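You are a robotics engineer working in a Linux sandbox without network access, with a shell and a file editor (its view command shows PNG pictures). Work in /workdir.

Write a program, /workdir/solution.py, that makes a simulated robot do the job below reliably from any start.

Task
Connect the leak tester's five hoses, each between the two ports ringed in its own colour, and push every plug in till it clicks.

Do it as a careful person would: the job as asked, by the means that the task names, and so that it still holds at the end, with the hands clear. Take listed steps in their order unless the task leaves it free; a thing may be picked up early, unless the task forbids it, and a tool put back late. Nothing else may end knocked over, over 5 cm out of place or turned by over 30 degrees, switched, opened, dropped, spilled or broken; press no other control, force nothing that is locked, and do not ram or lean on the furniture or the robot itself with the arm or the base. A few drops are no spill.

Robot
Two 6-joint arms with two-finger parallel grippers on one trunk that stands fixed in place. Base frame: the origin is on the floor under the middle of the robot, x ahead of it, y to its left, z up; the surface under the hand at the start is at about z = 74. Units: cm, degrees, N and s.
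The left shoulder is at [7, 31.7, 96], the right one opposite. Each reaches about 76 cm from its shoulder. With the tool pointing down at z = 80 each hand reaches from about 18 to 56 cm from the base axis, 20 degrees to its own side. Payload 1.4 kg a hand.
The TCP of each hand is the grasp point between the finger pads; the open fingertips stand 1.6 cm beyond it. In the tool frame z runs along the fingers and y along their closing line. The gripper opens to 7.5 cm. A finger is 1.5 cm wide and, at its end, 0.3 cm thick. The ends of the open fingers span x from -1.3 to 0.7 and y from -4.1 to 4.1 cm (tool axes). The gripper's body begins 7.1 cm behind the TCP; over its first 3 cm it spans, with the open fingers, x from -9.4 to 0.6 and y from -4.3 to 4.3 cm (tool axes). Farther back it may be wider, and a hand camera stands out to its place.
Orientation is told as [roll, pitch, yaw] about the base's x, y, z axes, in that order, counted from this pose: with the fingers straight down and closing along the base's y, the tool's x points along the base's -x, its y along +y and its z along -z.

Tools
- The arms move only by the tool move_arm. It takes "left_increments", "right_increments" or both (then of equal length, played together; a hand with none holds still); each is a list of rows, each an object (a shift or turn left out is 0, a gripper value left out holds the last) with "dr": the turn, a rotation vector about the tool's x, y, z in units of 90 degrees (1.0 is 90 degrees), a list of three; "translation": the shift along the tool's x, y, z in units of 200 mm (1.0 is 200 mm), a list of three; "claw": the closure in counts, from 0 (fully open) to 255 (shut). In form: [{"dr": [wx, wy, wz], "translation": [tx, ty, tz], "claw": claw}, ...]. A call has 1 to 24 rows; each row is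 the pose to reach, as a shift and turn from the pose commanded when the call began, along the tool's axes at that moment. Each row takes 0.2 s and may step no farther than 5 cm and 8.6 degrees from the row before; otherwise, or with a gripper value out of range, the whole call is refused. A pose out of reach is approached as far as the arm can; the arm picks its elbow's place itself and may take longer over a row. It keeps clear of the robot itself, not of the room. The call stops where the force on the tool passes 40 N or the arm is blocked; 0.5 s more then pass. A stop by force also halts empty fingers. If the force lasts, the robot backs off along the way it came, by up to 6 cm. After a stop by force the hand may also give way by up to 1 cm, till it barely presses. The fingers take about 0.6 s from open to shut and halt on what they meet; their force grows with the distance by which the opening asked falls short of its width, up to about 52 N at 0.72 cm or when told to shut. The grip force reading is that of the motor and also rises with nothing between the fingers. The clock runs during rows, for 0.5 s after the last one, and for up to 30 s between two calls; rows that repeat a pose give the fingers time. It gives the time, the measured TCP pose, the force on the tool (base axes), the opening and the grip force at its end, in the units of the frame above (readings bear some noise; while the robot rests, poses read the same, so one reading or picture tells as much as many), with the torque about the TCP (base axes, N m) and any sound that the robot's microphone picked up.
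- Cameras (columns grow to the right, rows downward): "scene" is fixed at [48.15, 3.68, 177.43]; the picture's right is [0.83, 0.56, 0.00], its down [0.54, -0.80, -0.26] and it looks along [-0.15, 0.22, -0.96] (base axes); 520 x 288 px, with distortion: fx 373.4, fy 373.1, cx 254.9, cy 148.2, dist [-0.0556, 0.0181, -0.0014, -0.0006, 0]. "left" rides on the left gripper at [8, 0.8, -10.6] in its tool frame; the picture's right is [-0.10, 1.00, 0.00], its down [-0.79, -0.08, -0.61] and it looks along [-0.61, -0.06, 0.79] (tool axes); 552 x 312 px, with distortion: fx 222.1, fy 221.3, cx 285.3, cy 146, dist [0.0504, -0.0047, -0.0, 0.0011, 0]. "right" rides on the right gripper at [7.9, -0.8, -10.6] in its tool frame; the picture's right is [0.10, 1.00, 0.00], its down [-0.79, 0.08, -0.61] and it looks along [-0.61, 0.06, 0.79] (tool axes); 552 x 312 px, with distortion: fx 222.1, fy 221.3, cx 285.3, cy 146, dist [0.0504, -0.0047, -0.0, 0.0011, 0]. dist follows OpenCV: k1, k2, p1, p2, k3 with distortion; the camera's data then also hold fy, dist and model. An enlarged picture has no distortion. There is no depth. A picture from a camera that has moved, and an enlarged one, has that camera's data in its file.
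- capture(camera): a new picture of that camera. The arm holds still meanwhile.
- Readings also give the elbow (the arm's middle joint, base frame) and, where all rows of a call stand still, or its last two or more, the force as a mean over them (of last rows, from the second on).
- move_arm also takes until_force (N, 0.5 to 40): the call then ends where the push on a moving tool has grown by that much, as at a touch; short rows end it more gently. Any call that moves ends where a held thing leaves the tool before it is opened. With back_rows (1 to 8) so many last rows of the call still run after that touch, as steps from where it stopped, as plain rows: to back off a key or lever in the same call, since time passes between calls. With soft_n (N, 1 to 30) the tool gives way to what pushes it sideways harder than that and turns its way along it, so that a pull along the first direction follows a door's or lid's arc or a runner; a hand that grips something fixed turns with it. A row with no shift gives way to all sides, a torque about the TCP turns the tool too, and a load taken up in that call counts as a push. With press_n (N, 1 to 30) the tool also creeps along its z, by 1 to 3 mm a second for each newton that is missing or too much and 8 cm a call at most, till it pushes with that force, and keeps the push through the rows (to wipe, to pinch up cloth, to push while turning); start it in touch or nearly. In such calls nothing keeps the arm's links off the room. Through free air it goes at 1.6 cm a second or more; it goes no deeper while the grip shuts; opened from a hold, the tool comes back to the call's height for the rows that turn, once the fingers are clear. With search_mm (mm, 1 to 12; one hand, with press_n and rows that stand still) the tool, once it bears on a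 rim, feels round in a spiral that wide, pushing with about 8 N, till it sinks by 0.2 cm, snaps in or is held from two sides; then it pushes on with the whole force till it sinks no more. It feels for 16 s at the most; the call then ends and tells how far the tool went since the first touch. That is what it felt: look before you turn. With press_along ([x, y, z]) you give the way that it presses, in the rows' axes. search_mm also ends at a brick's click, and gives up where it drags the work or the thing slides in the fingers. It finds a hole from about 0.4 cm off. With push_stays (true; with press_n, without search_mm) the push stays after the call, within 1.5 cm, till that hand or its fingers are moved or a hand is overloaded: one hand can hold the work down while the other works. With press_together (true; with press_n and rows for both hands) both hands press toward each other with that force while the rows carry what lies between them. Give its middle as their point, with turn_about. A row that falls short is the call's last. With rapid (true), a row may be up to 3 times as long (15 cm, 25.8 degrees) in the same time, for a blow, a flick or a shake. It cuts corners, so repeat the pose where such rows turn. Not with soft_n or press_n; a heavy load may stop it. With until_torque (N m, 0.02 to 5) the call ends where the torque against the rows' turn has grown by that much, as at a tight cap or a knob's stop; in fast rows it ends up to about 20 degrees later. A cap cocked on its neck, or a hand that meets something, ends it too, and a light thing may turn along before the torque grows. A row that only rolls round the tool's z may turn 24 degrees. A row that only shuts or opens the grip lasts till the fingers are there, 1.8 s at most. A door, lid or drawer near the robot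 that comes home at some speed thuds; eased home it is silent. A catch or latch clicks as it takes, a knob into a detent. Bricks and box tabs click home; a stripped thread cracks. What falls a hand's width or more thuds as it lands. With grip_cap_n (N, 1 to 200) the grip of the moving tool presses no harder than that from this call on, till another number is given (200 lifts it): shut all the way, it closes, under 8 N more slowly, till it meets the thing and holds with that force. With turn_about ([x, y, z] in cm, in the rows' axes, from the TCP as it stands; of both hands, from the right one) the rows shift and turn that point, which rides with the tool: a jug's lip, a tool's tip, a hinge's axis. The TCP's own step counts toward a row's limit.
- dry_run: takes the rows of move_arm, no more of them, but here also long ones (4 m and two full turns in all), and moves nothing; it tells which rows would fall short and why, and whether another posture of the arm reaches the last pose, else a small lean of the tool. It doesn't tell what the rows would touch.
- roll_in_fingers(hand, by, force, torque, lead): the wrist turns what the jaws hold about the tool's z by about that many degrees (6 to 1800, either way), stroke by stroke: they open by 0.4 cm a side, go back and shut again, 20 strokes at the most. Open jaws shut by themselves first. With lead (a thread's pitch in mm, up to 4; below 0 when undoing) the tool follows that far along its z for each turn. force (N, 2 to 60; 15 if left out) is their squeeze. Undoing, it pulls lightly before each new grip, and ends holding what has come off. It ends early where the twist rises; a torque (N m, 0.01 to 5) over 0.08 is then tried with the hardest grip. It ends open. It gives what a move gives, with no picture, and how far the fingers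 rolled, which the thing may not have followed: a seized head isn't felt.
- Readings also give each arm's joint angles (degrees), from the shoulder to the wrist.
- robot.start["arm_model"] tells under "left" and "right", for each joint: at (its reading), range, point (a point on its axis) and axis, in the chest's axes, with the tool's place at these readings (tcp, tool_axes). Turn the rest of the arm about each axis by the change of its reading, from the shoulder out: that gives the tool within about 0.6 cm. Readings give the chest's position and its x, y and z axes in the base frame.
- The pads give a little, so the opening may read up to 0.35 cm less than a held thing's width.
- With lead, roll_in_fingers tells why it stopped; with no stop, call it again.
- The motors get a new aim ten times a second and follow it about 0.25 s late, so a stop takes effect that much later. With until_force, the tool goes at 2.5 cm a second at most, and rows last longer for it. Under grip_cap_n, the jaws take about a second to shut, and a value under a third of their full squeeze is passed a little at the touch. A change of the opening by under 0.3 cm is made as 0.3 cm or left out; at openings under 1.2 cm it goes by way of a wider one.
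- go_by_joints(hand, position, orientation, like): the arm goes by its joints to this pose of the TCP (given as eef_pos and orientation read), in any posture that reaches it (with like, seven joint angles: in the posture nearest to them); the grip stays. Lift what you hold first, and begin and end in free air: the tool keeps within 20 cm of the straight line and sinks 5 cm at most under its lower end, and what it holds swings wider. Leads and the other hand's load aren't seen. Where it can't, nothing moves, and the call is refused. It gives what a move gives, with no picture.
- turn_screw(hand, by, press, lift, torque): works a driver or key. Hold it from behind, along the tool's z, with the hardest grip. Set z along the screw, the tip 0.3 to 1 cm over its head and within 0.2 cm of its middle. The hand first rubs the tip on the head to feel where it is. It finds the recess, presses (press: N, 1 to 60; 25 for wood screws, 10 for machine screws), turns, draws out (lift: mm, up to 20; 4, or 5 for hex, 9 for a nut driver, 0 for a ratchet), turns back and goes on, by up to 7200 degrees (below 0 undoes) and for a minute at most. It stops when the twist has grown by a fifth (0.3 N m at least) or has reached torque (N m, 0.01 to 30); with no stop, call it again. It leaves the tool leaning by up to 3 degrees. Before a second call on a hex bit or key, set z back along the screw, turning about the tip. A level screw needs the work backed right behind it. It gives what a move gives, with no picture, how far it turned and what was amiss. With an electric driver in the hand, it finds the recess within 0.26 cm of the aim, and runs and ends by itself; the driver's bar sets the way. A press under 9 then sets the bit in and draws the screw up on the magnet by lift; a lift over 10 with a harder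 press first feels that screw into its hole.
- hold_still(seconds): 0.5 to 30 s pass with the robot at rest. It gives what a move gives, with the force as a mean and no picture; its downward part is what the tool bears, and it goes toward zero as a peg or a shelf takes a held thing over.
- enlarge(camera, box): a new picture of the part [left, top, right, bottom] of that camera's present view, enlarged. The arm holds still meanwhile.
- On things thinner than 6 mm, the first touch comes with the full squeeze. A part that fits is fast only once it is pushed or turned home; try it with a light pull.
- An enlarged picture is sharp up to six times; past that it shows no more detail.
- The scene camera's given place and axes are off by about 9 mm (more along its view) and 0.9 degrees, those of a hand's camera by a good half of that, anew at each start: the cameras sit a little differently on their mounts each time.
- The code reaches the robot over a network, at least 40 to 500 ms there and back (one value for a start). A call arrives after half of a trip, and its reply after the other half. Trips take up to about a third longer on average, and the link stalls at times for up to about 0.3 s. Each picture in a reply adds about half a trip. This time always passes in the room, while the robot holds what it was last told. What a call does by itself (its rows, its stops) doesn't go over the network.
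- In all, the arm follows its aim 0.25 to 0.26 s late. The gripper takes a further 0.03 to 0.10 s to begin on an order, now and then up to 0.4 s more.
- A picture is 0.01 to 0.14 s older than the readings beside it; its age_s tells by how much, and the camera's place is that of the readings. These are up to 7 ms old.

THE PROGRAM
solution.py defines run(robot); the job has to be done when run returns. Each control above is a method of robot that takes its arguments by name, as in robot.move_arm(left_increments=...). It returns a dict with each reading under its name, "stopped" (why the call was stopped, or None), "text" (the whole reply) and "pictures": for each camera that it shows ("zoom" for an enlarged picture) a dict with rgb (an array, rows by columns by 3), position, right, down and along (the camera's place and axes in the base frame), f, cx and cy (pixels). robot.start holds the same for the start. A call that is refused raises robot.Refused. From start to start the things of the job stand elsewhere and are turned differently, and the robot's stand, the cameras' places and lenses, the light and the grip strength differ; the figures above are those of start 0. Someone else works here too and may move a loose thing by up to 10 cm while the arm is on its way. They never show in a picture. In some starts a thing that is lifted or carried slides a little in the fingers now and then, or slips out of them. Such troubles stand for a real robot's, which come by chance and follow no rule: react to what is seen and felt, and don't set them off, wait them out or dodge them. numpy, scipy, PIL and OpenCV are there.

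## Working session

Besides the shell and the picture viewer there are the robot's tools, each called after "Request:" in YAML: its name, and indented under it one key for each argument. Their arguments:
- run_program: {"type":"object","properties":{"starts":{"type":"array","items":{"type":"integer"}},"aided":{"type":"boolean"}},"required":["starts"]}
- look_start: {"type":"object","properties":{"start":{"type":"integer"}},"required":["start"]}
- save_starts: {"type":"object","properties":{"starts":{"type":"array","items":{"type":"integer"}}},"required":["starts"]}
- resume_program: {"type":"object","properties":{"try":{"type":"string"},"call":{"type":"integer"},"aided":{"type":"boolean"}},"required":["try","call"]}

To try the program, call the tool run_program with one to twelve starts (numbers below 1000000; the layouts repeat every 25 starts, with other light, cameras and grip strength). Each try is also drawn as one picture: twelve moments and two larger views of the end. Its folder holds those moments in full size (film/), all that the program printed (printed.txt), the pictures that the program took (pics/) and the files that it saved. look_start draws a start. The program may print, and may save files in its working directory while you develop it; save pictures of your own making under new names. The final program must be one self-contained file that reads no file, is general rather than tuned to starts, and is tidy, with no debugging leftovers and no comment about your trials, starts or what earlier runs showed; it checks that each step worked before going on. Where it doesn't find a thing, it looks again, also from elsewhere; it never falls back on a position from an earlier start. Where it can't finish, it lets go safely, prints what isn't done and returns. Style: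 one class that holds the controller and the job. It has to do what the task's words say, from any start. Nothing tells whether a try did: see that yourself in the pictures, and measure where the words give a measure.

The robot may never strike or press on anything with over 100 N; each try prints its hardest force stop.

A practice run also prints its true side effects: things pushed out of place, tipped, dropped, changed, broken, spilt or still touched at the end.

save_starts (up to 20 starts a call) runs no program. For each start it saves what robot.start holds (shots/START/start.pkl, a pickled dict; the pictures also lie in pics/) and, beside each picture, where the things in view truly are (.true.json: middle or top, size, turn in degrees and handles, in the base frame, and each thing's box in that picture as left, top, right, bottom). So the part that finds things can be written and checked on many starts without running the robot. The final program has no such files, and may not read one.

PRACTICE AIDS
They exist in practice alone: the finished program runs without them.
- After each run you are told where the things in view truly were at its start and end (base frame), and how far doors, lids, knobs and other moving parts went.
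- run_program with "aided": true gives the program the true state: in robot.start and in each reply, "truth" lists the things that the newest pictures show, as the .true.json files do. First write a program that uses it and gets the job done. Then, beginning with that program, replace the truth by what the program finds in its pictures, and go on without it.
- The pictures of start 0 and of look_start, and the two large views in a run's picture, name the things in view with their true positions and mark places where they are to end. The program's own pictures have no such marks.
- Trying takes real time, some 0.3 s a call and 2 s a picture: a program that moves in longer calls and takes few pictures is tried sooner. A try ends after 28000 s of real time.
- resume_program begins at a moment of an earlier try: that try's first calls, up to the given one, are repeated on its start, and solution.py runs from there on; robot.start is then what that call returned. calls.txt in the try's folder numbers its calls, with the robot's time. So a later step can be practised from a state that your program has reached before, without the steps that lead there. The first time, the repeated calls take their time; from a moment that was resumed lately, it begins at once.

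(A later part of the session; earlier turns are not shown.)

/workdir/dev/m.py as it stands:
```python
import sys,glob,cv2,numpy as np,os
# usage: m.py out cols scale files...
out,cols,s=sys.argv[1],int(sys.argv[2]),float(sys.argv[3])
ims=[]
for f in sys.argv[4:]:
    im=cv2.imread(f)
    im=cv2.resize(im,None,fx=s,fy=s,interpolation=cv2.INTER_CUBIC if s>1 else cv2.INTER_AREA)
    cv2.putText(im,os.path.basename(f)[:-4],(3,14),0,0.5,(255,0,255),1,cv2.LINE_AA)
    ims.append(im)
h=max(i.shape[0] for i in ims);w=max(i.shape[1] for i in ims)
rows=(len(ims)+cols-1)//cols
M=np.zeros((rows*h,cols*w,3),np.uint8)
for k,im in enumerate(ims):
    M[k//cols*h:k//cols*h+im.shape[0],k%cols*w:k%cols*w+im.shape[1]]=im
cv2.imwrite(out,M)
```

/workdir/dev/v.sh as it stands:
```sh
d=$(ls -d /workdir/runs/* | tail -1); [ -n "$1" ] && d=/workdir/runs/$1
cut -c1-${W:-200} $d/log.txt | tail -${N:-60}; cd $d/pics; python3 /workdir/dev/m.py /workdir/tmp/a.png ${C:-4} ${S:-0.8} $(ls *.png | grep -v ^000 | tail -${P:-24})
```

Request:
run_program:
  starts: [2]
  aided: true

```text
start 2: the program ran to its end; ended at 41 s after 37 calls; force stops 0; side effects: none; picture: runs/009_start2/film.png
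truly, at the start (base frame, cm): blue hose middle [51.1, 45.2, 74.4]; blue plug middle [51.8, 61.5, 74.7], turned 178.0 degrees; blue plug middle [50.6, 28.9, 74.7], turned -1.0 degrees; red hose middle [67.5, 36.1, 74.7]; red plug middle [69.6, 52.3, 74.7], turned -13.0 degrees; red plug middle [66.6, 19.8, 74.7], turned -179.0 degrees; white hose middle [67.7, 47.8, 74.4]; white plug middle [61.8, 63.1, 74.7], turned 19.0 degrees; white plug middle [73.5, 32.6, 74.7], turned -159.0 degrees; green hose middle [57.2, 23.4, 74.4]; green plug middle [54.6, 39.5, 74.7], turned 4.0 degrees; green plug middle [61.8, 7.8, 74.7], turned -159.0 degrees; yellow hose middle [61.9, 14.9, 74.4]; yellow plug middle [56.8, 30.4, 74.7], turned -162.0 degrees; yellow plug middle [67.6, -0.4, 74.7], turned 20.0 degrees; leak tester middle [35.2, 33.7, 76.8], turned -90.0 degrees
truly, at the end (base frame, cm): blue hose middle [66.0, 50.7, 75.1]; blue plug middle [80.8, 57.4, 74.7], turned 119.0 degrees; blue plug middle [50.6, 47.8, 74.7], turned -106.0 degrees; red hose middle [67.7, 36.1, 74.5]; red plug middle [70.1, 52.2, 74.7], turned -20.0 degrees; red plug middle [66.9, 19.9, 74.7], turned -180.0 degrees; white hose middle [67.7, 47.9, 74.4]; white plug middle [62.0, 63.1, 74.7], turned 25.0 degrees; white plug middle [73.6, 32.7, 74.7], turned 51.0 degrees; green hose middle [57.2, 23.4, 74.4]; green plug middle [54.6, 39.5, 74.7], turned 4.0 degrees; green plug middle [61.8, 7.8, 74.7], turned -159.0 degrees; yellow hose middle [61.9, 14.9, 74.4]; yellow plug middle [56.8, 30.4, 74.7], turned -162.0 degrees; yellow plug middle [67.6, -0.4, 74.7], turned 20.0 degrees; leak tester middle [35.2, 33.7, 76.8], turned -90.0 degrees
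```

```bash
cd /workdir; sh dev/v.sh
```

```text
1 go clk 3.0 true [49.62 29.05 79.93] lag [-0.03  0.1   0.21] F [-2.4, -0.9, 1.3] op 2.75 0.0 q [-13.  52.  78.  53.  68.  73.] None []
2 fix clk 4.0 true [49.85 28.96 79.87] lag [0.17 0.11 0.35] F [-0.9, -0.2, -0.3] op 2.75 0.1 q [-13.  53.  78.  53.  68.  74.] None []
3 go clk 5.3 true [50.05 29.05 77.28] lag [0.4  0.1  0.56] F [0.0, -0.2, 1.0] op 2.75 0.0 q [-13.  56.  78.  49.  68.  74.] None []
4 fix clk 6.4 true [49.68 28.91 76.75] lag [0.43 0.06 0.58] F [-0.5, 0.1, -0.1] op 2.75 0.0 q [-13.  56.  79.  48.  68.  74.] None []
5 go clk 8.5 true [49.47 28.89 75.81] lag [0.22 0.04 1.63] F [0.3, -1.0, -0.2] op 2.75 0.0 q [-13.  57.  79.  47.  68.  74.] stopped in row 7 (left hand): the force on the tool changed by as much as w
6 grip clk 10.8 true [49.33 28.9  75.81] lag [-0.14  0.01 -0.01] F [-0.3, -1.3, 0.3] op 1.33 11.4 q [-13.  57.  80.  47.  68.  74.] None []
7 go clk 12.3 true [49.36 28.81 80.65] lag [-0.3  -0.14 -1.1 ] F [2.3, 1.3, -0.5] op 1.33 12.4 q [-13.  53.  76.  56.  68.  74.] None []
8 go clk 15.6 true [48.49 48.54 82.12] lag [-0.4  -0.15 -1.07] F [0.4, -0.9, 0.1] op 1.33 12.2 q [-24.  42.  83.  36.  84. -25.] None []
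9 go clk 17.3 true [48.02 48.77 79.65] lag [0.11 0.07 0.5 ] F [-0.4, -0.1, -0.2] op 1.33 11.7 q [-25.  42.  89.  28.  84. -25.] None []
10 fix clk 18.2 true [47.9  48.62 78.97] lag [ 0.11 -0.02  0.3 ] F [-0.5, -0.2, -0.4] op 1.33 12.3 q [-25.  43.  90.  27.  84. -26.] None []
    11 [([73.4, 64.8, 74.9], 74), ([48.8, 49.2, 77.6], 45), ([35.2, 33.7, 76.8], 0)]
    12 [([73.4, 64.8, 74.9], 74), ([48.8, 49.2, 77.6], 45), ([35.2, 33.7, 76.8], 0)]
13 grip clk 20.2 true [47.94 48.6  78.97] lag [ 0.15 -0.03  0.3 ] F [-0.4, -0.7, 0.5] op 1.35 6.2 q [-25.  43.  89.  27.  83. -26.] None []
14 go clk 21.5 true [47.45 48.47 78.51] lag [ 0.46 -0.16 -0.27] F [2.0, 0.6, 1.0] op 1.35 5.9 q [-25.  43.  91.  26.  83. -26.] None []
    15 [([73.9, 64.2, 74.9], 75), ([48.3, 49.0, 77.1], 46), ([35.2, 33.7, 76.8], 0)]
16 go clk 23.1 true [47.16 48.5  78.55] lag [ 0.96 -0.13 -0.32] F [3.0, 0.0, 0.1] op 1.35 5.9 q [-25.  41.  94.  24.  83. -26.] None []
    17 [([75.0, 61.9, 74.9], 74), ([48.1, 49.0, 77.1], 45), ([35.2, 33.7, 76.8], 0)]
18 go clk 24.7 true [46.95 48.52 78.7 ] lag [ 1.54 -0.11 -0.26] F [3.3, 0.5, 0.1] op 1.35 5.9 q [-26.  40.  96.  21.  82. -27.] None []
    19 [([75.2, 60.6, 74.9], 74), ([48.0, 49.0, 77.2], 41), ([35.2, 33.7, 76.8], 0)]
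20 go clk 26.9 true [46.47 48.53 79.05] lag [ 1.86 -0.09  0.  ] F [2.9, 0.6, -0.8] op 1.35 5.0 q [-26.  38.  98.  20.  82. -28.] None []
    21 [([74.2, 59.9, 74.9], 74), ([47.7, 49.0, 77.5], 31), ([35.2, 33.7, 76.8], 0)]
22 go clk 28.4 true [45.78 48.54 79.27] lag [ 1.96 -0.08  0.12] F [5.1, -0.2, -0.8] op 1.36 5.0 q [-27.  37. 100.  20.  81. -28.] None []
    23 [([72.3, 58.9, 75.0], 74), ([47.3, 49.0, 77.7], 17), ([35.2, 33.7, 76.8], 0)]
24 go clk 30.1 true [45.69 48.6  79.28] lag [ 2.66 -0.02  0.04] F [5.7, -0.1, -1.5] op 1.35 5.4 q [-27.  36. 102.  18.  81. -28.] None []
    25 [([72.3, 58.9, 75.0], 74), ([47.3, 49.0, 77.7], 15), ([35.2, 33.7, 76.8], 0)]
26 go clk 31.7 true [45.43 48.6  79.56] lag [ 3.19 -0.01  0.23] F [6.2, 0.5, -1.4] op 1.36 4.8 q [-27.  34. 104.  15.  80. -29.] None []
    27 [([71.5, 58.4, 75.3], 64), ([47.2, 49.0, 78.0], 13), ([35.2, 33.7, 76.8], 0)]
28 go clk 33.3 true [44.77 48.7  80.1 ] lag [3.32 0.09 0.68] F [4.7, -0.7, 0.4] op 1.36 5.2 q [-28.  32. 106.  15.  79. -29.] None []
    29 [([70.1, 57.9, 75.3], 64), ([46.9, 49.1, 78.5], 4), ([35.2, 33.7, 76.8], 0)]
30 go clk 35.6 true [42.73 49.13 80.01] lag [2.06 0.53 0.46] F [-0.1, 1.0, 0.3] op 0.0 44.4 q [-29.  31. 108.  17.  81. -30.] stopped in row 3 (left hand): the held thing left the tool; the commanded 
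    31 [([80.8, 57.4, 74.7], 88), ([50.6, 47.8, 74.7], 90), ([35.2, 33.7, 76.8], 0)]
    32 [([80.8, 57.4, 74.7], 88), ([50.6, 47.8, 74.7], 90), ([35.2, 33.7, 76.8], 0)]
33 grip clk 37.6 true [42.69 49.11 80.  ] lag [-0.04 -0.02 -0.01] F [-0.6, 0.2, 0.1] op 0.0 44.5 q [-29.  31. 108.  17.  81. -30.] None []
34 go clk 38.9 true [48.28 48.87 79.96] lag [-0.39 -0.29 -0.02] F [-1.9, -0.8, -0.3] op 0.0 44.4 q [-25.  40.  93.  23.  82. -27.] None []
35 go clk 40.2 true [48.39 49.05 86.84] lag [-0.3  -0.12 -1.17] F [-0.5, -0.5, -0.5] op 0.0 44.2 q [-25.  36.  83.  38.  82. -27.] None []
    36 [([80.8, 57.4, 74.7], 88), ([50.6, 47.8, 74.7], 90), ([35.2, 33.7, 76.8], 0)]
    37 [([80.8, 57.4, 74.7], 88), ([50.6, 47.8, 74.7], 90), ([35.2, 33.7, 76.8], 0)]
```

View /workdir/tmp/a.png

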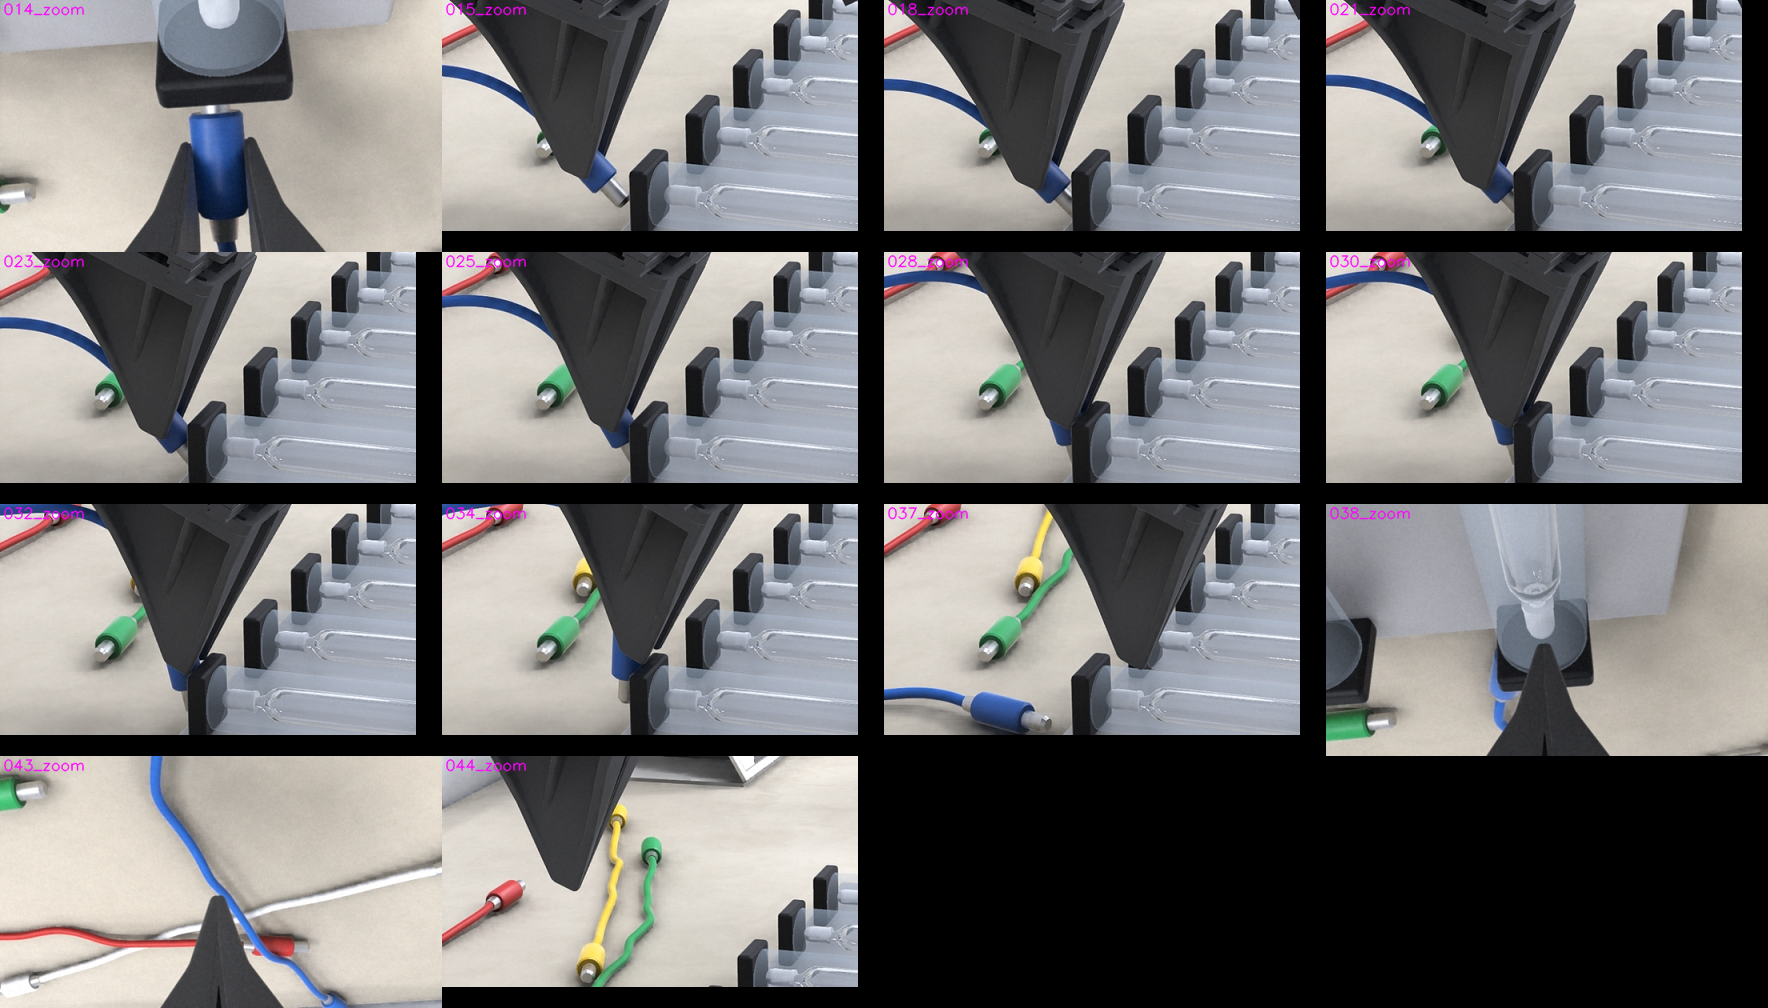

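```bash
cd /workdir; ls; ls dev runs; cat dev/lib0.py dev/kin.py dev/lib1.py dev/mk.sh dev/v.sh
```

```text
dev
pics
runs
shots
solution.py
start0
tmp
dev:
e1.py
e2.py
e3.py
e4.py
kin.py
lib0.py
lib1.py
m.py
mk.sh
rings.py
t1.py
t2.py
t3.py
t4.py
t5.py
t6.py
v.sh

runs:
002_start1
004_start2
005_start13
005_start2
005_start8
006_start2
007_start2
008_start2
009_start2
import numpy as np, time, pickle, cv2
from scipy.spatial.transform import Rotation as Rot
np.set_printoptions(precision=2, suppress=True, linewidth=160)
DOWN = np.diag([-1., 1., -1.])
def rot(v): return Rot.from_rotvec(np.radians(v)).as_matrix()
def rvec(R): return np.degrees(Rot.from_matrix(R).as_rotvec())
def rpy(o): return Rot.from_euler('xyz', o, degrees=True).as_matrix() @ DOWN
def to_rpy(R): return Rot.from_matrix(R @ DOWN).as_euler('xyz', degrees=True)
class X:
    def __init__(s, robot, hand='left'):
        s.r = robot; s.h = hand; s.last = robot.start; s.log = []; s.claw = 0
        s.cp, s.cR = s.pose()
    def pose(s): return np.array(s.last[s.h + '_eef_pos'], float), rpy(s.last[s.h + '_orientation'])
    def rec(s, tag, r):
        if s.h + '_eef_pos' in r: s.last = r
        s.log.append((tag, r, s.cp.copy(), s.cR.copy()))
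        return r
    def show(s, tag, t0=None):
        p, R = s.pose(); r = s.last; h = s.h
        print(tag, 'clk', r['clock'], 'p', p, 'err', p - s.cp, 'rerr', rvec(R @ s.cR.T), 'F', r[h + '_ft_force'], 'op', r[h + '_opening'], r[h+'_gripper_force'], 'q', r[h + '_joint angles'], r['stopped'], list(r.get('pictures', {})), '' if t0 is None else round(time.time() - t0, 1))
    def go(s, p=None, R=None, claw=None, step=3., astep=8., hold=0, tag='go', **kw):
        p = s.cp if p is None else np.array(p, float); R = s.cR if R is None else R
        if claw is not None: s.claw = claw
        while True:
            t0 = time.time()
            d = s.cR.T @ (p - s.cp); w = rvec(s.cR.T @ R)
            n = max(1, int(np.ceil(max(np.linalg.norm(d) / step, np.linalg.norm(w) / astep))))
            m = min(n, 24 - hold)
            fr = [(i + 1) / n for i in range(m)] + [m / n] * hold
            rows = [dict(dr=list(w * f / 90), translation=list(d * f / 20), claw=int(s.claw)) for f in fr]
            r = s.r.move_arm(**{s.h + '_increments': rows}, **kw)
            s.cp = s.cp + s.cR @ d * m / n; s.cR = s.cR @ rot(w * m / n)
            s.rec(tag, r); s.show(tag, t0)
            if r['stopped']:
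                print(r['text']); s.cp, s.cR = s.pose(); return r
            if m == n: return r
    def cap(s, cam=None, tag='cap'):
        t0 = time.time(); r = s.rec(tag, s.r.capture(camera=cam or s.h)); print(tag, round(time.time() - t0, 1)); return r
    def zoom(s, box, cam=None, tag='zoom'):
        t0 = time.time(); r = s.rec(tag, s.r.enlarge(camera=cam or s.h, box=[int(b) for b in box])); print(tag, r['pictures']['zoom']['rgb'].shape, round(time.time() - t0, 1)); return r
    def save(s): pickle.dump(s.log, open('log.pkl', 'wb'))
def proj(pic, P):
    d = np.asarray(P, float) - pic['position']
    x, y, z = d @ pic['right'], d @ pic['down'], d @ pic['along']
    return np.array([pic['cx'] + pic['f'] * x / z, pic['cy'] + pic['f'] * y / z])
class Arm:
    """Kinematics of one arm, from the robot's arm model."""
    JOINTS = [0, 1, 3, 4, 5, 6]

    def __init__(self, model, chest):
        j = self.JOINTS
        self.at = np.array(model['at'], float)[j]
        self.limits = np.array(model['range'], float)[j]
        self.points = np.array(model['point'], float)[j] + chest
        axes = np.array(model['axis'], float)[j]
        self.axes = axes / np.linalg.norm(axes, axis=1)[:, None]
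        self.tcp = np.array(model['tcp'], float) + chest
        u, _, v = np.linalg.svd(np.array(model['tool_axes'], float).T)
        self.tool = u @ v
        self.K = np.array([[[0, -a[2], a[1]], [a[2], 0, -a[0]], [-a[1], a[0], 0]] for a in self.axes])
        self.K2 = self.K @ self.K

    def fk(self, q, full=False):
        a = np.radians(q - self.at)
        Q = np.eye(3) + np.sin(a)[:, None, None] * self.K + (1 - np.cos(a))[:, None, None] * self.K2
        R, t, axes, points = np.eye(3), np.zeros(3), [], []
        for j in range(6):
            axes.append(R @ self.axes[j])
            points.append(R @ self.points[j] + t)
            R = R @ Q[j]
            t = points[-1] - R @ self.points[j]
        pose = R @ self.tcp + t, R @ self.tool
        return pose + (np.array(axes), np.array(points)) if full else pose

    def ik(self, p, R, q):
        q = np.array(q, float)
        for _ in range(30):
            p0, R0, axes, points = self.fk(q, True)
            e = np.r_[p - p0, 20 * np.radians(rvec(R @ R0.T))]
            if abs(e).max() < 1e-3: break
            Jm = np.r_[np.cross(axes, p0 - points).T, 20 * axes.T]
            d = np.degrees(np.linalg.solve(Jm.T @ Jm + 0.01 * np.eye(6), Jm.T @ e))
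            q += d * min(1, 25 / abs(d).max())
        return q
LOG = []
def say(*a): LOG.append(' '.join(str(x) for x in a))
def unit(v): v = np.asarray(v, float); return v / np.linalg.norm(v)
UP = np.array([0, 0, 1.])
def frame(z, x):
    z = unit(z); x = unit(x - z * (z @ x)); return np.stack([x, np.cross(z, x), z], 1)
def lean(heading, tilt):
    """heading: direction (deg) of the camera side; tilt>0: fingers point towards heading"""
    h = np.array([np.cos(np.radians(heading)), np.sin(np.radians(heading)), 0]); t = np.radians(tilt)
    return frame(h * np.sin(t) - UP * np.cos(t), h * np.cos(t) + UP * np.sin(t))
class Y(X):
    def __init__(s, robot, hand, dq, model=None):
        X.__init__(s, robot, hand)
        s.A = Arm(model or robot.start['arm_model'][hand], np.array([0, 0, 96.])); s.dq = np.array(dq)
    def q(s): return s.A.ik(*s.pose(), np.array(s.last[s.h + '_joint angles'])[s.A.JOINTS])
    def true(s): return s.A.fk(s.q() + s.dq)
    def show(s, tag, t0=None):
        p, R = s.true(); r = s.last; h = s.h
        say(len(s.log), tag, 'clk', r['clock'], 'true', p, 'lag', s.pose()[0] - s.cp, 'F', r[h + '_ft_force'], 'op', r[h + '_opening'], r[h+'_gripper_force'], 'q', s.q().round(0), r['stopped'], [l for l in r['text'].split('\n') if not l.startswith(('left', 'right', 'chest', 'clock', 'truth'))])
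    def to(s, p=None, R=None, fix=0, **kw):
        p0, R0 = s.true(); p = p0 if p is None else np.array(p, float); R = R0 if R is None else R
        q = s.q() + s.dq
        for f in np.linspace(0, 1, 8)[1:]: q = s.A.ik(p0 + (p - p0) * f, R0 @ rot(rvec(R0.T @ R) * f), q)
        pr, Rr = s.A.fk(q - s.dq)
        r = s.go(pr, Rr, **kw)
        for i in range(fix):
            pm, Rm = s.pose()
            if np.linalg.norm(pm - pr) < 0.08: break
            r = s.go(s.cp + pr - pm, Rr @ Rm.T @ s.cR, tag='fix')
        return r
    def by(s, d, **kw): return s.go(s.cp + np.array(d, float), **kw)
    def grip(s, width, **kw):
        return s.go(claw=int(np.clip(255 * (1 - width / 7.5), 0, 255)), tag='grip', **kw)
    def cap(s, cam=None, tag='cap'):
        r = s.rec(tag, s.r.capture(camera=cam or s.h)); s.tr(r); return r
    def zoom(s, box, cam=None, tag='zoom'):
        r = s.rec(tag, s.r.enlarge(camera=cam or s.h, box=[int(b) for b in box])); s.tr(r); return r
    def tr(s, r):
        say('   ', len(s.log), [(t['centre'], t.get('tilt')) for t in r.get('truth', []) if t['name'] in getattr(s, 'watch', ())])
    def side(s, P, w=60):
        u, v = proj(s.scene, P); return s.zoom([max(0, u - w), max(0, v - w * .56), min(520, u + w), min(288, v + w * .56)], 'scene')
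    def save(s):
        X.save(s); open('log.txt', 'w').write('\n'.join(LOG) + '\n')
cat dev/lib0.py dev/kin.py dev/lib1.py dev/$1 | sed 's/print(r\[.text.\]); s.cp/s.cp/' > solution.py
d=$(ls -d /workdir/runs/* | tail -1); [ -n "$1" ] && d=/workdir/runs/$1
cut -c1-${W:-200} $d/log.txt | tail -${N:-60}; cd $d/pics; python3 /workdir/dev/m.py /workdir/tmp/a.png ${C:-4} ${S:-0.8} $(ls *.png | grep -v ^000 | tail -${P:-24})
```

```bash
cd /workdir; cat dev/e4.py; cat dev/rings.py; cat dev/t3.py dev/t4.py dev/t5.py
```

```text
def run(robot):
    x = Y(robot, 'left', [0, 0.23, -0.02, 2.11, -2.06, 2.11]); x.scene = robot.start['pictures']['scene']; x.watch = ['blue plug', 'leak tester']
    try:
        R = lean(-90, 25)
        G = np.array([50.6 - .95, 28.9 - 0.1, 74.7]); g = np.array([-0.3, 0, 1.0])
        tcp = G - R @ g
        x.to(tcp + [0, 0, 4], R, fix=1, claw=160)
        x.to(tcp + [0, 0, 1], R, step=1, fix=1)
        x.by([0, 0, -2], step=.25, until_force=3)
        x.grip(0, hold=3, grip_cap_n=10)
        x.to(tcp + [0, 0, 6], R, step=1.5)
        L = 2.3
        tip = np.array([45.6 + .3, 48.7, 76.7])
        def at(th, t, off=(0, 0, 0), **kw):
            R = lean(180, t); a = lean(180, th)[:, 2]
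            return x.to(tip + off - L * a - R @ g, R, **kw)
        at(45, -20, (2, 0, 4))
        at(45, -20, (1, 0, 0), fix=1, step=1)
        x.zoom([200, 70, 380, 170]); x.side(tip + [0, 0, 2], 45)
        x.grip(0, hold=2, grip_cap_n=2)
        for i in range(9):
            x.by([-.8, 0, 0.1], step=.3)
            x.side(tip + [0, 0, 2], 45)
        x.zoom([200, 70, 380, 170])
        x.grip(0, hold=2, grip_cap_n=200)
        x.by([6, 0, 0])
        x.by([0, 0, 8])
        x.zoom([200, 70, 380, 170])
        x.side(tip + [0, 0, 8], 45)
    finally: x.save()
import numpy as np, cv2
COL=['red','yellow','green','blue','white']
def colour_of(rgb):
    r,g,b=[float(v) for v in rgb]
    mx,mn=max(r,g,b),min(r,g,b)
    if (mx-mn)/mx<0.22: return 'white'
    h=int(cv2.cvtColor(np.uint8([[[r,g,b]]]),cv2.COLOR_RGB2HSV)[0,0,0])*2
    if h<22 or h>330: return 'red'
    if h<75: return 'yellow'
    if h<180: return 'green'
    return 'blue'
def find_rings(rgb):
    im=cv2.GaussianBlur(rgb.astype(np.float32),(0,0),0.7)
    r,g,b=im[...,0],im[...,1],im[...,2]
    s=r+g+b+30
    maps={'red':(r-np.maximum(g,b))/s,'yellow':(np.minimum(r,g)-b)/s,'green':(g-np.maximum(r,b))/s,'blue':(b-r)/s,'white':im.min(2)/255}
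    th={'red':[0.13,0.08],'yellow':[0.13,0.09],'green':[0.06,0.035],'blue':[0.13,0.08],'white':[0.55,0.45,0.65,0.35,0.75]}
    out=[]
    for c,m in maps.items():
        for t in th[c]:
            cs,h=cv2.findContours((m>t).astype(np.uint8),cv2.RETR_CCOMP,cv2.CHAIN_APPROX_NONE)
            for k,cn in enumerate(cs):
                if h[0,k,3]>=0 or h[0,k,2]<0 or len(cn)<16: continue
                A=cv2.contourArea(cn)
                (x,y),(a,bb),ang=cv2.fitEllipse(cn)
                if A<40 or abs(A/(np.pi*a*bb/4)-1)>0.06 or min(a,bb)<0.3*max(a,bb): continue
                hole=0;j=h[0,k,2]
                while j>=0: hole=max(hole,cv2.contourArea(cs[j]));j=h[0,j,0]
                if not 0.08<hole/A<0.45: continue
                if any(np.hypot(x-o[1],y-o[2])<4 for o in out): continue
                mk=np.zeros(m.shape,np.uint8);cv2.drawContours(mk,[cn],0,1,-1)
                if colour_of(np.median(im[(mk>0)&(m>t)],0))!=c: continue
                out.append((c,x,y,a,bb,ang))
    return out
import sys;sys.path.insert(0,'dev')
from lib0 import *; from rings import *
from scipy.optimize import least_squares
from scipy import ndimage as ndi
MAN=['white','blue','green','yellow','red'];BLK=['blue','yellow','white','red','green']
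def camR(pic):
    R=np.stack([pic['right'],pic['down'],pic['along']],1);u,_,v=np.linalg.svd(R);return u@v
def edge_pts(rgb,e):
    c,x,y,a,b,ang=e; t=np.linspace(0,2*np.pi,40,endpoint=False);A=np.radians(ang)
    d=np.stack([a/2*np.cos(t)*np.cos(A)-b/2*np.sin(t)*np.sin(A),a/2*np.cos(t)*np.sin(A)+b/2*np.sin(t)*np.cos(A)],1)
    n=d/np.linalg.norm(d,axis=1)[:,None]; s=np.linspace(-2.5,2.5,21)
    P=np.array([x,y])+d[:,None]+n[:,None]*s[None,:,None]
    V=np.stack([ndi.map_coordinates(rgb[...,k].astype(float),[P[...,1],P[...,0]],order=1,mode='nearest') for k in range(3)],-1)
    i,o=np.median(V[:,0],0),np.median(V[:,-1],0)
    f=((V-o)@(i-o))/((i-o)@(i-o))
    ok=(abs(f[:,0]-1)<.2)&(abs(f[:,-1])<.2)
    off=np.trapezoid(f,s,axis=1)-2.5
    return (np.array([x,y])+d+n*off[:,None])[ok]
D=[]
for st,hand,c0,yaw in [(2,'left',(35.2,33.7),0),(13,'left',(34.5,36.7),0),(8,'right',(42.6,-28.1),0)]:
    L=pickle.load(open(f'runs/005_start{st}/log.pkl','rb'))
    for i,(tag,r,cp,cR) in enumerate(L):
        if tag=='go': last=r
        if tag=='start': s0=r
        if tag=='zoom':
            pic=r['pictures']['zoom']; obs=[]
            for e in find_rings(pic['rgb']):
                c,x,y=e[:3]
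                d=pic['along']+pic['right']*(x-pic['cx'])/pic['f']+pic['down']*(y-pic['cy'])/pic['f']
                P=pic['position']+d*(79.2-pic['position'][2])/d[2]
                row=int(P[0]>c0[0]-4.3); k=(MAN,BLK)[row].index(c)
                if abs(P[1]-(c0[1]+2.5+7*(k-2)))>4: continue
                ep=edge_pts(pic['rgb'],e)
                if len(ep)>20: obs.append((row*5+k,ep))
            if len(obs)>=4 and len({o[0]//5 for o in obs})==2: D.append(dict(st=st,i=i,hand=hand,pic={k:v for k,v in pic.items() if k!='rgb'},obs=obs,q=last[hand+'_joint angles'],p=last[hand+'_eef_pos'],o=last[hand+'_orientation'],c0=c0,model=s0['arm_model'][hand]))
pickle.dump(D,open('tmp/D.pkl','wb'))
print(len(D))
def res_img(d,pose,G,rad):
    R=rot(pose[:3])@camR(d['pic']);C=d['pic']['position']-[d['c0'][0]-8,d['c0'][1]+2.5,79.2]+pose[3:];pic=d['pic'];out=[]
    for k,ep in d['obs']:
        ray=np.c_[(ep[:,0]-pic['cx'])/pic['f'],(ep[:,1]-pic['cy'])/pic['f'],np.ones(len(ep))]@R.T
        t=(G[k,2]-C[2])/ray[:,2];P=C+ray*t[:,None]
        out.append((np.linalg.norm(P[:,:2]-G[k,:2],axis=1)-rad[k])*pic['f']/t)
    return np.concatenate(out)
G0=np.array([[0,7*(k-2),0] for k in range(5)]+[[7.7,7*(k-2),0.4] for k in range(5)],float)
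for st in (2,13,8):
    DD=[d for d in D if d['st']==st]
    def cent(d,pose):
        R=rot(pose[:3])@camR(d['pic']);C=d['pic']['position']-[d['c0'][0]-8,d['c0'][1]+2.5,79.2]+pose[3:];pic=d['pic']
        X=(G0[[o[0] for o in d['obs']]]-C)@R
        return (X[:,:2]/X[:,2:]*pic['f']+[pic['cx'],pic['cy']]-np.array([o[1].mean(0) for o in d['obs']])).ravel()
    P0=[least_squares(lambda p:cent(d,p),np.zeros(6)).x for d in DD]
    def f(v):
        G=G0+v[:30].reshape(10,3);rad=1.7+v[30:40]
        fix=np.r_[v[[0,1,2,12,13,14,17]],v[17]-v[17]][:6]*1000
        return np.concatenate([res_img(d,v[40+6*j:46+6*j],G,rad) for j,d in enumerate(DD)]+[fix,[(v[17]-0)*0.01]])
    s=least_squares(f,np.r_[np.zeros(40),np.ravel(P0)],loss='soft_l1',f_scale=.3,max_nfev=25)
    print(st,np.std(s.fun));print(np.c_[G0+s.x[:30].reshape(10,3),1.7+s.x[30:40]])
import sys;sys.path.insert(0,'dev')
from lib0 import *
from scipy.optimize import least_squares
D=pickle.load(open('tmp/D.pkl','rb'))
def camR(pic):
    R=np.stack([pic['right'],pic['down'],pic['along']],1);u,_,v=np.linalg.svd(R);return u@v
def pose_of(d,pose): return rot(pose[:3])@camR(d['pic']),d['pic']['position']-[d['c0'][0]-8,d['c0'][1]+2.5,78.6]+pose[3:]
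def res_img(d,pose,G,rad=1.61):
    R,C=pose_of(d,pose);pic=d['pic'];out=[]
    for k,ep in d['obs']:
        ray=np.c_[(ep[:,0]-pic['cx'])/pic['f'],(ep[:,1]-pic['cy'])/pic['f'],np.ones(len(ep))]@R.T
        t=(G[k,2]-C[2])/ray[:,2];P=C+ray*t[:,None]
        out.append((np.linalg.norm(P[:,:2]-G[k,:2],axis=1)-rad)*pic['f']/t)
    return np.concatenate(out)
def GG(a,h): return np.array([[0,7*(k-2),0] for k in range(5)]+[[a,7*(k-2),h] for k in range(5)],float)
G0=GG(7.5,1)
def cent(d,pose):
    R,C=pose_of(d,pose);pic=d['pic']
    X=(G0[[o[0] for o in d['obs']]]-C)@R
    return (X[:,:2]/X[:,2:]*pic['f']+[pic['cx'],pic['cy']]-np.array([o[1].mean(0) for o in d['obs']])).ravel()
for d in D:
    p=least_squares(lambda p:cent(d,p),np.zeros(6)).x
    s=least_squares(lambda p:res_img(d,p,G0),p,loss='soft_l1',f_scale=.3)
    s2=least_squares(lambda p:res_img(d,p[:6],GG(*p[6:8])),np.r_[s.x,7.5,1],loss='soft_l1',f_scale=.3)
    d['R'],d['C']=pose_of(d,s.x);d['rms']=np.std(s.fun)
    print(d['st'],d['i'],len(d['obs']),round(np.std(s.fun),2),s.x,'|',round(np.std(s2.fun),2),s2.x[6:],np.array(d['q']))
pickle.dump(D,open('tmp/D2.pkl','wb'))
import sys;sys.path.insert(0,'dev')
from lib0 import *
from scipy.optimize import least_squares
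D=pickle.load(open('tmp/D2.pkl','rb'))
J=[0,1,3,4,5,6]
def camR(pic):
    R=np.stack([pic['right'],pic['down'],pic['along']],1);u,_,v=np.linalg.svd(R);return u@v
def fk(m,q,full=False):
    R=np.eye(3);t=np.zeros(3);ax=[];pt=[]
    for j,a in zip(J,q):
        w=np.array(m['axis'][j]);w/=np.linalg.norm(w);c=np.array(m['point'][j])+[0,0,96]
        ax.append(R@w);pt.append(R@c+t)
        Q=rot(w*(a-m['at'][j]));t=t+R@(c-Q@c);R=R@Q
    A=np.array(m['tool_axes']).T
    p=R@(np.array(m['tcp'])+[0,0,96])+t
    return (p,R@A,np.array(ax),np.array(pt)) if full else (p,R@A)
for st in (2,13,8):
    DD=[d for d in D if d['st']==st and d['rms']<0.5]
    m=DD[0]['model']
    e=[np.r_[fk(m,np.array(d['q'])[J])[0]-d['p'],rvec(fk(m,np.array(d['q'])[J])[1]@rpy(d['o']).T)] for d in DD]
    print(st,'fk vs read',np.mean(e,0),np.std(e,0))
    for d in DD:
        d['Rt']=rpy(d['o']);d['Rc']=d['Rt'].T@camR(d['pic']);d['tc']=d['Rt'].T@(d['pic']['position']-d['p'])
        p,R,ax,pt=fk(m,np.array(d['q'])[J],True);d['ax']=ax;d['pt']=pt
        W=p-16.6*R[:,2]-4.46*R[:,0]
        ms=[(1.4,(pt[1]+pt[2])/2,2),(1.0,(pt[2]+pt[3])/2,3),(0.45,(pt[3]+pt[4])/2,4),(0.4,W,5),(0.7,W+7*R[:,2],6)]
        d['tau']=np.array([sum(np.cross((c-pt[j])/100,[0,0,-9.81*k])@ax[j] for k,c,n in ms if j<n) for j in range(6)])
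    print(np.mean([d['tc'] for d in DD],0),np.std([d['tc'] for d in DD],0))
    def model(v,d):
        dq=v[0:6]+v[16:22]*d['tau']+v[22:28]*np.tanh(d['tau']/0.05)
        p=np.array(d['p']);R=d['Rt']
        for j in range(5,-1,-1):
            Q=rot(d['ax'][j]*dq[j]);p=d['pt'][j]+Q@(p-d['pt'][j]);R=Q@R
        C=p+R@(d['tc']+v[6:9]);Rc=R@rot(v[9:12])@d['Rc']
        T=rot([0,0,v[15]]);t=np.array([d['c0'][0]-8,d['c0'][1]+2.5,78.6])+v[12:15]
        return np.r_[(T.T@(C-t)-d['C'])/0.1,rvec(T.T@Rc@d['R'].T)/0.25]
    for name,sg in [('off',[2]*6+[.4]*3+[.5]*3+[9,9,.01,9]+[1e-4]*12),('off+comp',[2]*6+[.4]*3+[.5]*3+[9,9,.01,9]+[1]*6+[1e-4]*6),('all',[2]*6+[.4]*3+[.5]*3+[9,9,.01,9]+[1]*12)]:
        sg=np.array(sg)
        s=least_squares(lambda v:np.r_[np.concatenate([model(v*sg,d) for d in DD]),v],np.zeros(28));v=s.x*sg
        E=np.array([model(v,d) for d in DD])*([.1]*3+[.25]*3)
        print(name,'rms',E.std(0),'\n  dq',v[:6],'cam',v[6:12],'T',v[12:16],'\n  comp',v[16:22],'bl',v[22:28])
    for d,e in zip(DD,E): print('   ',d['i'],e,d['tau'])
```

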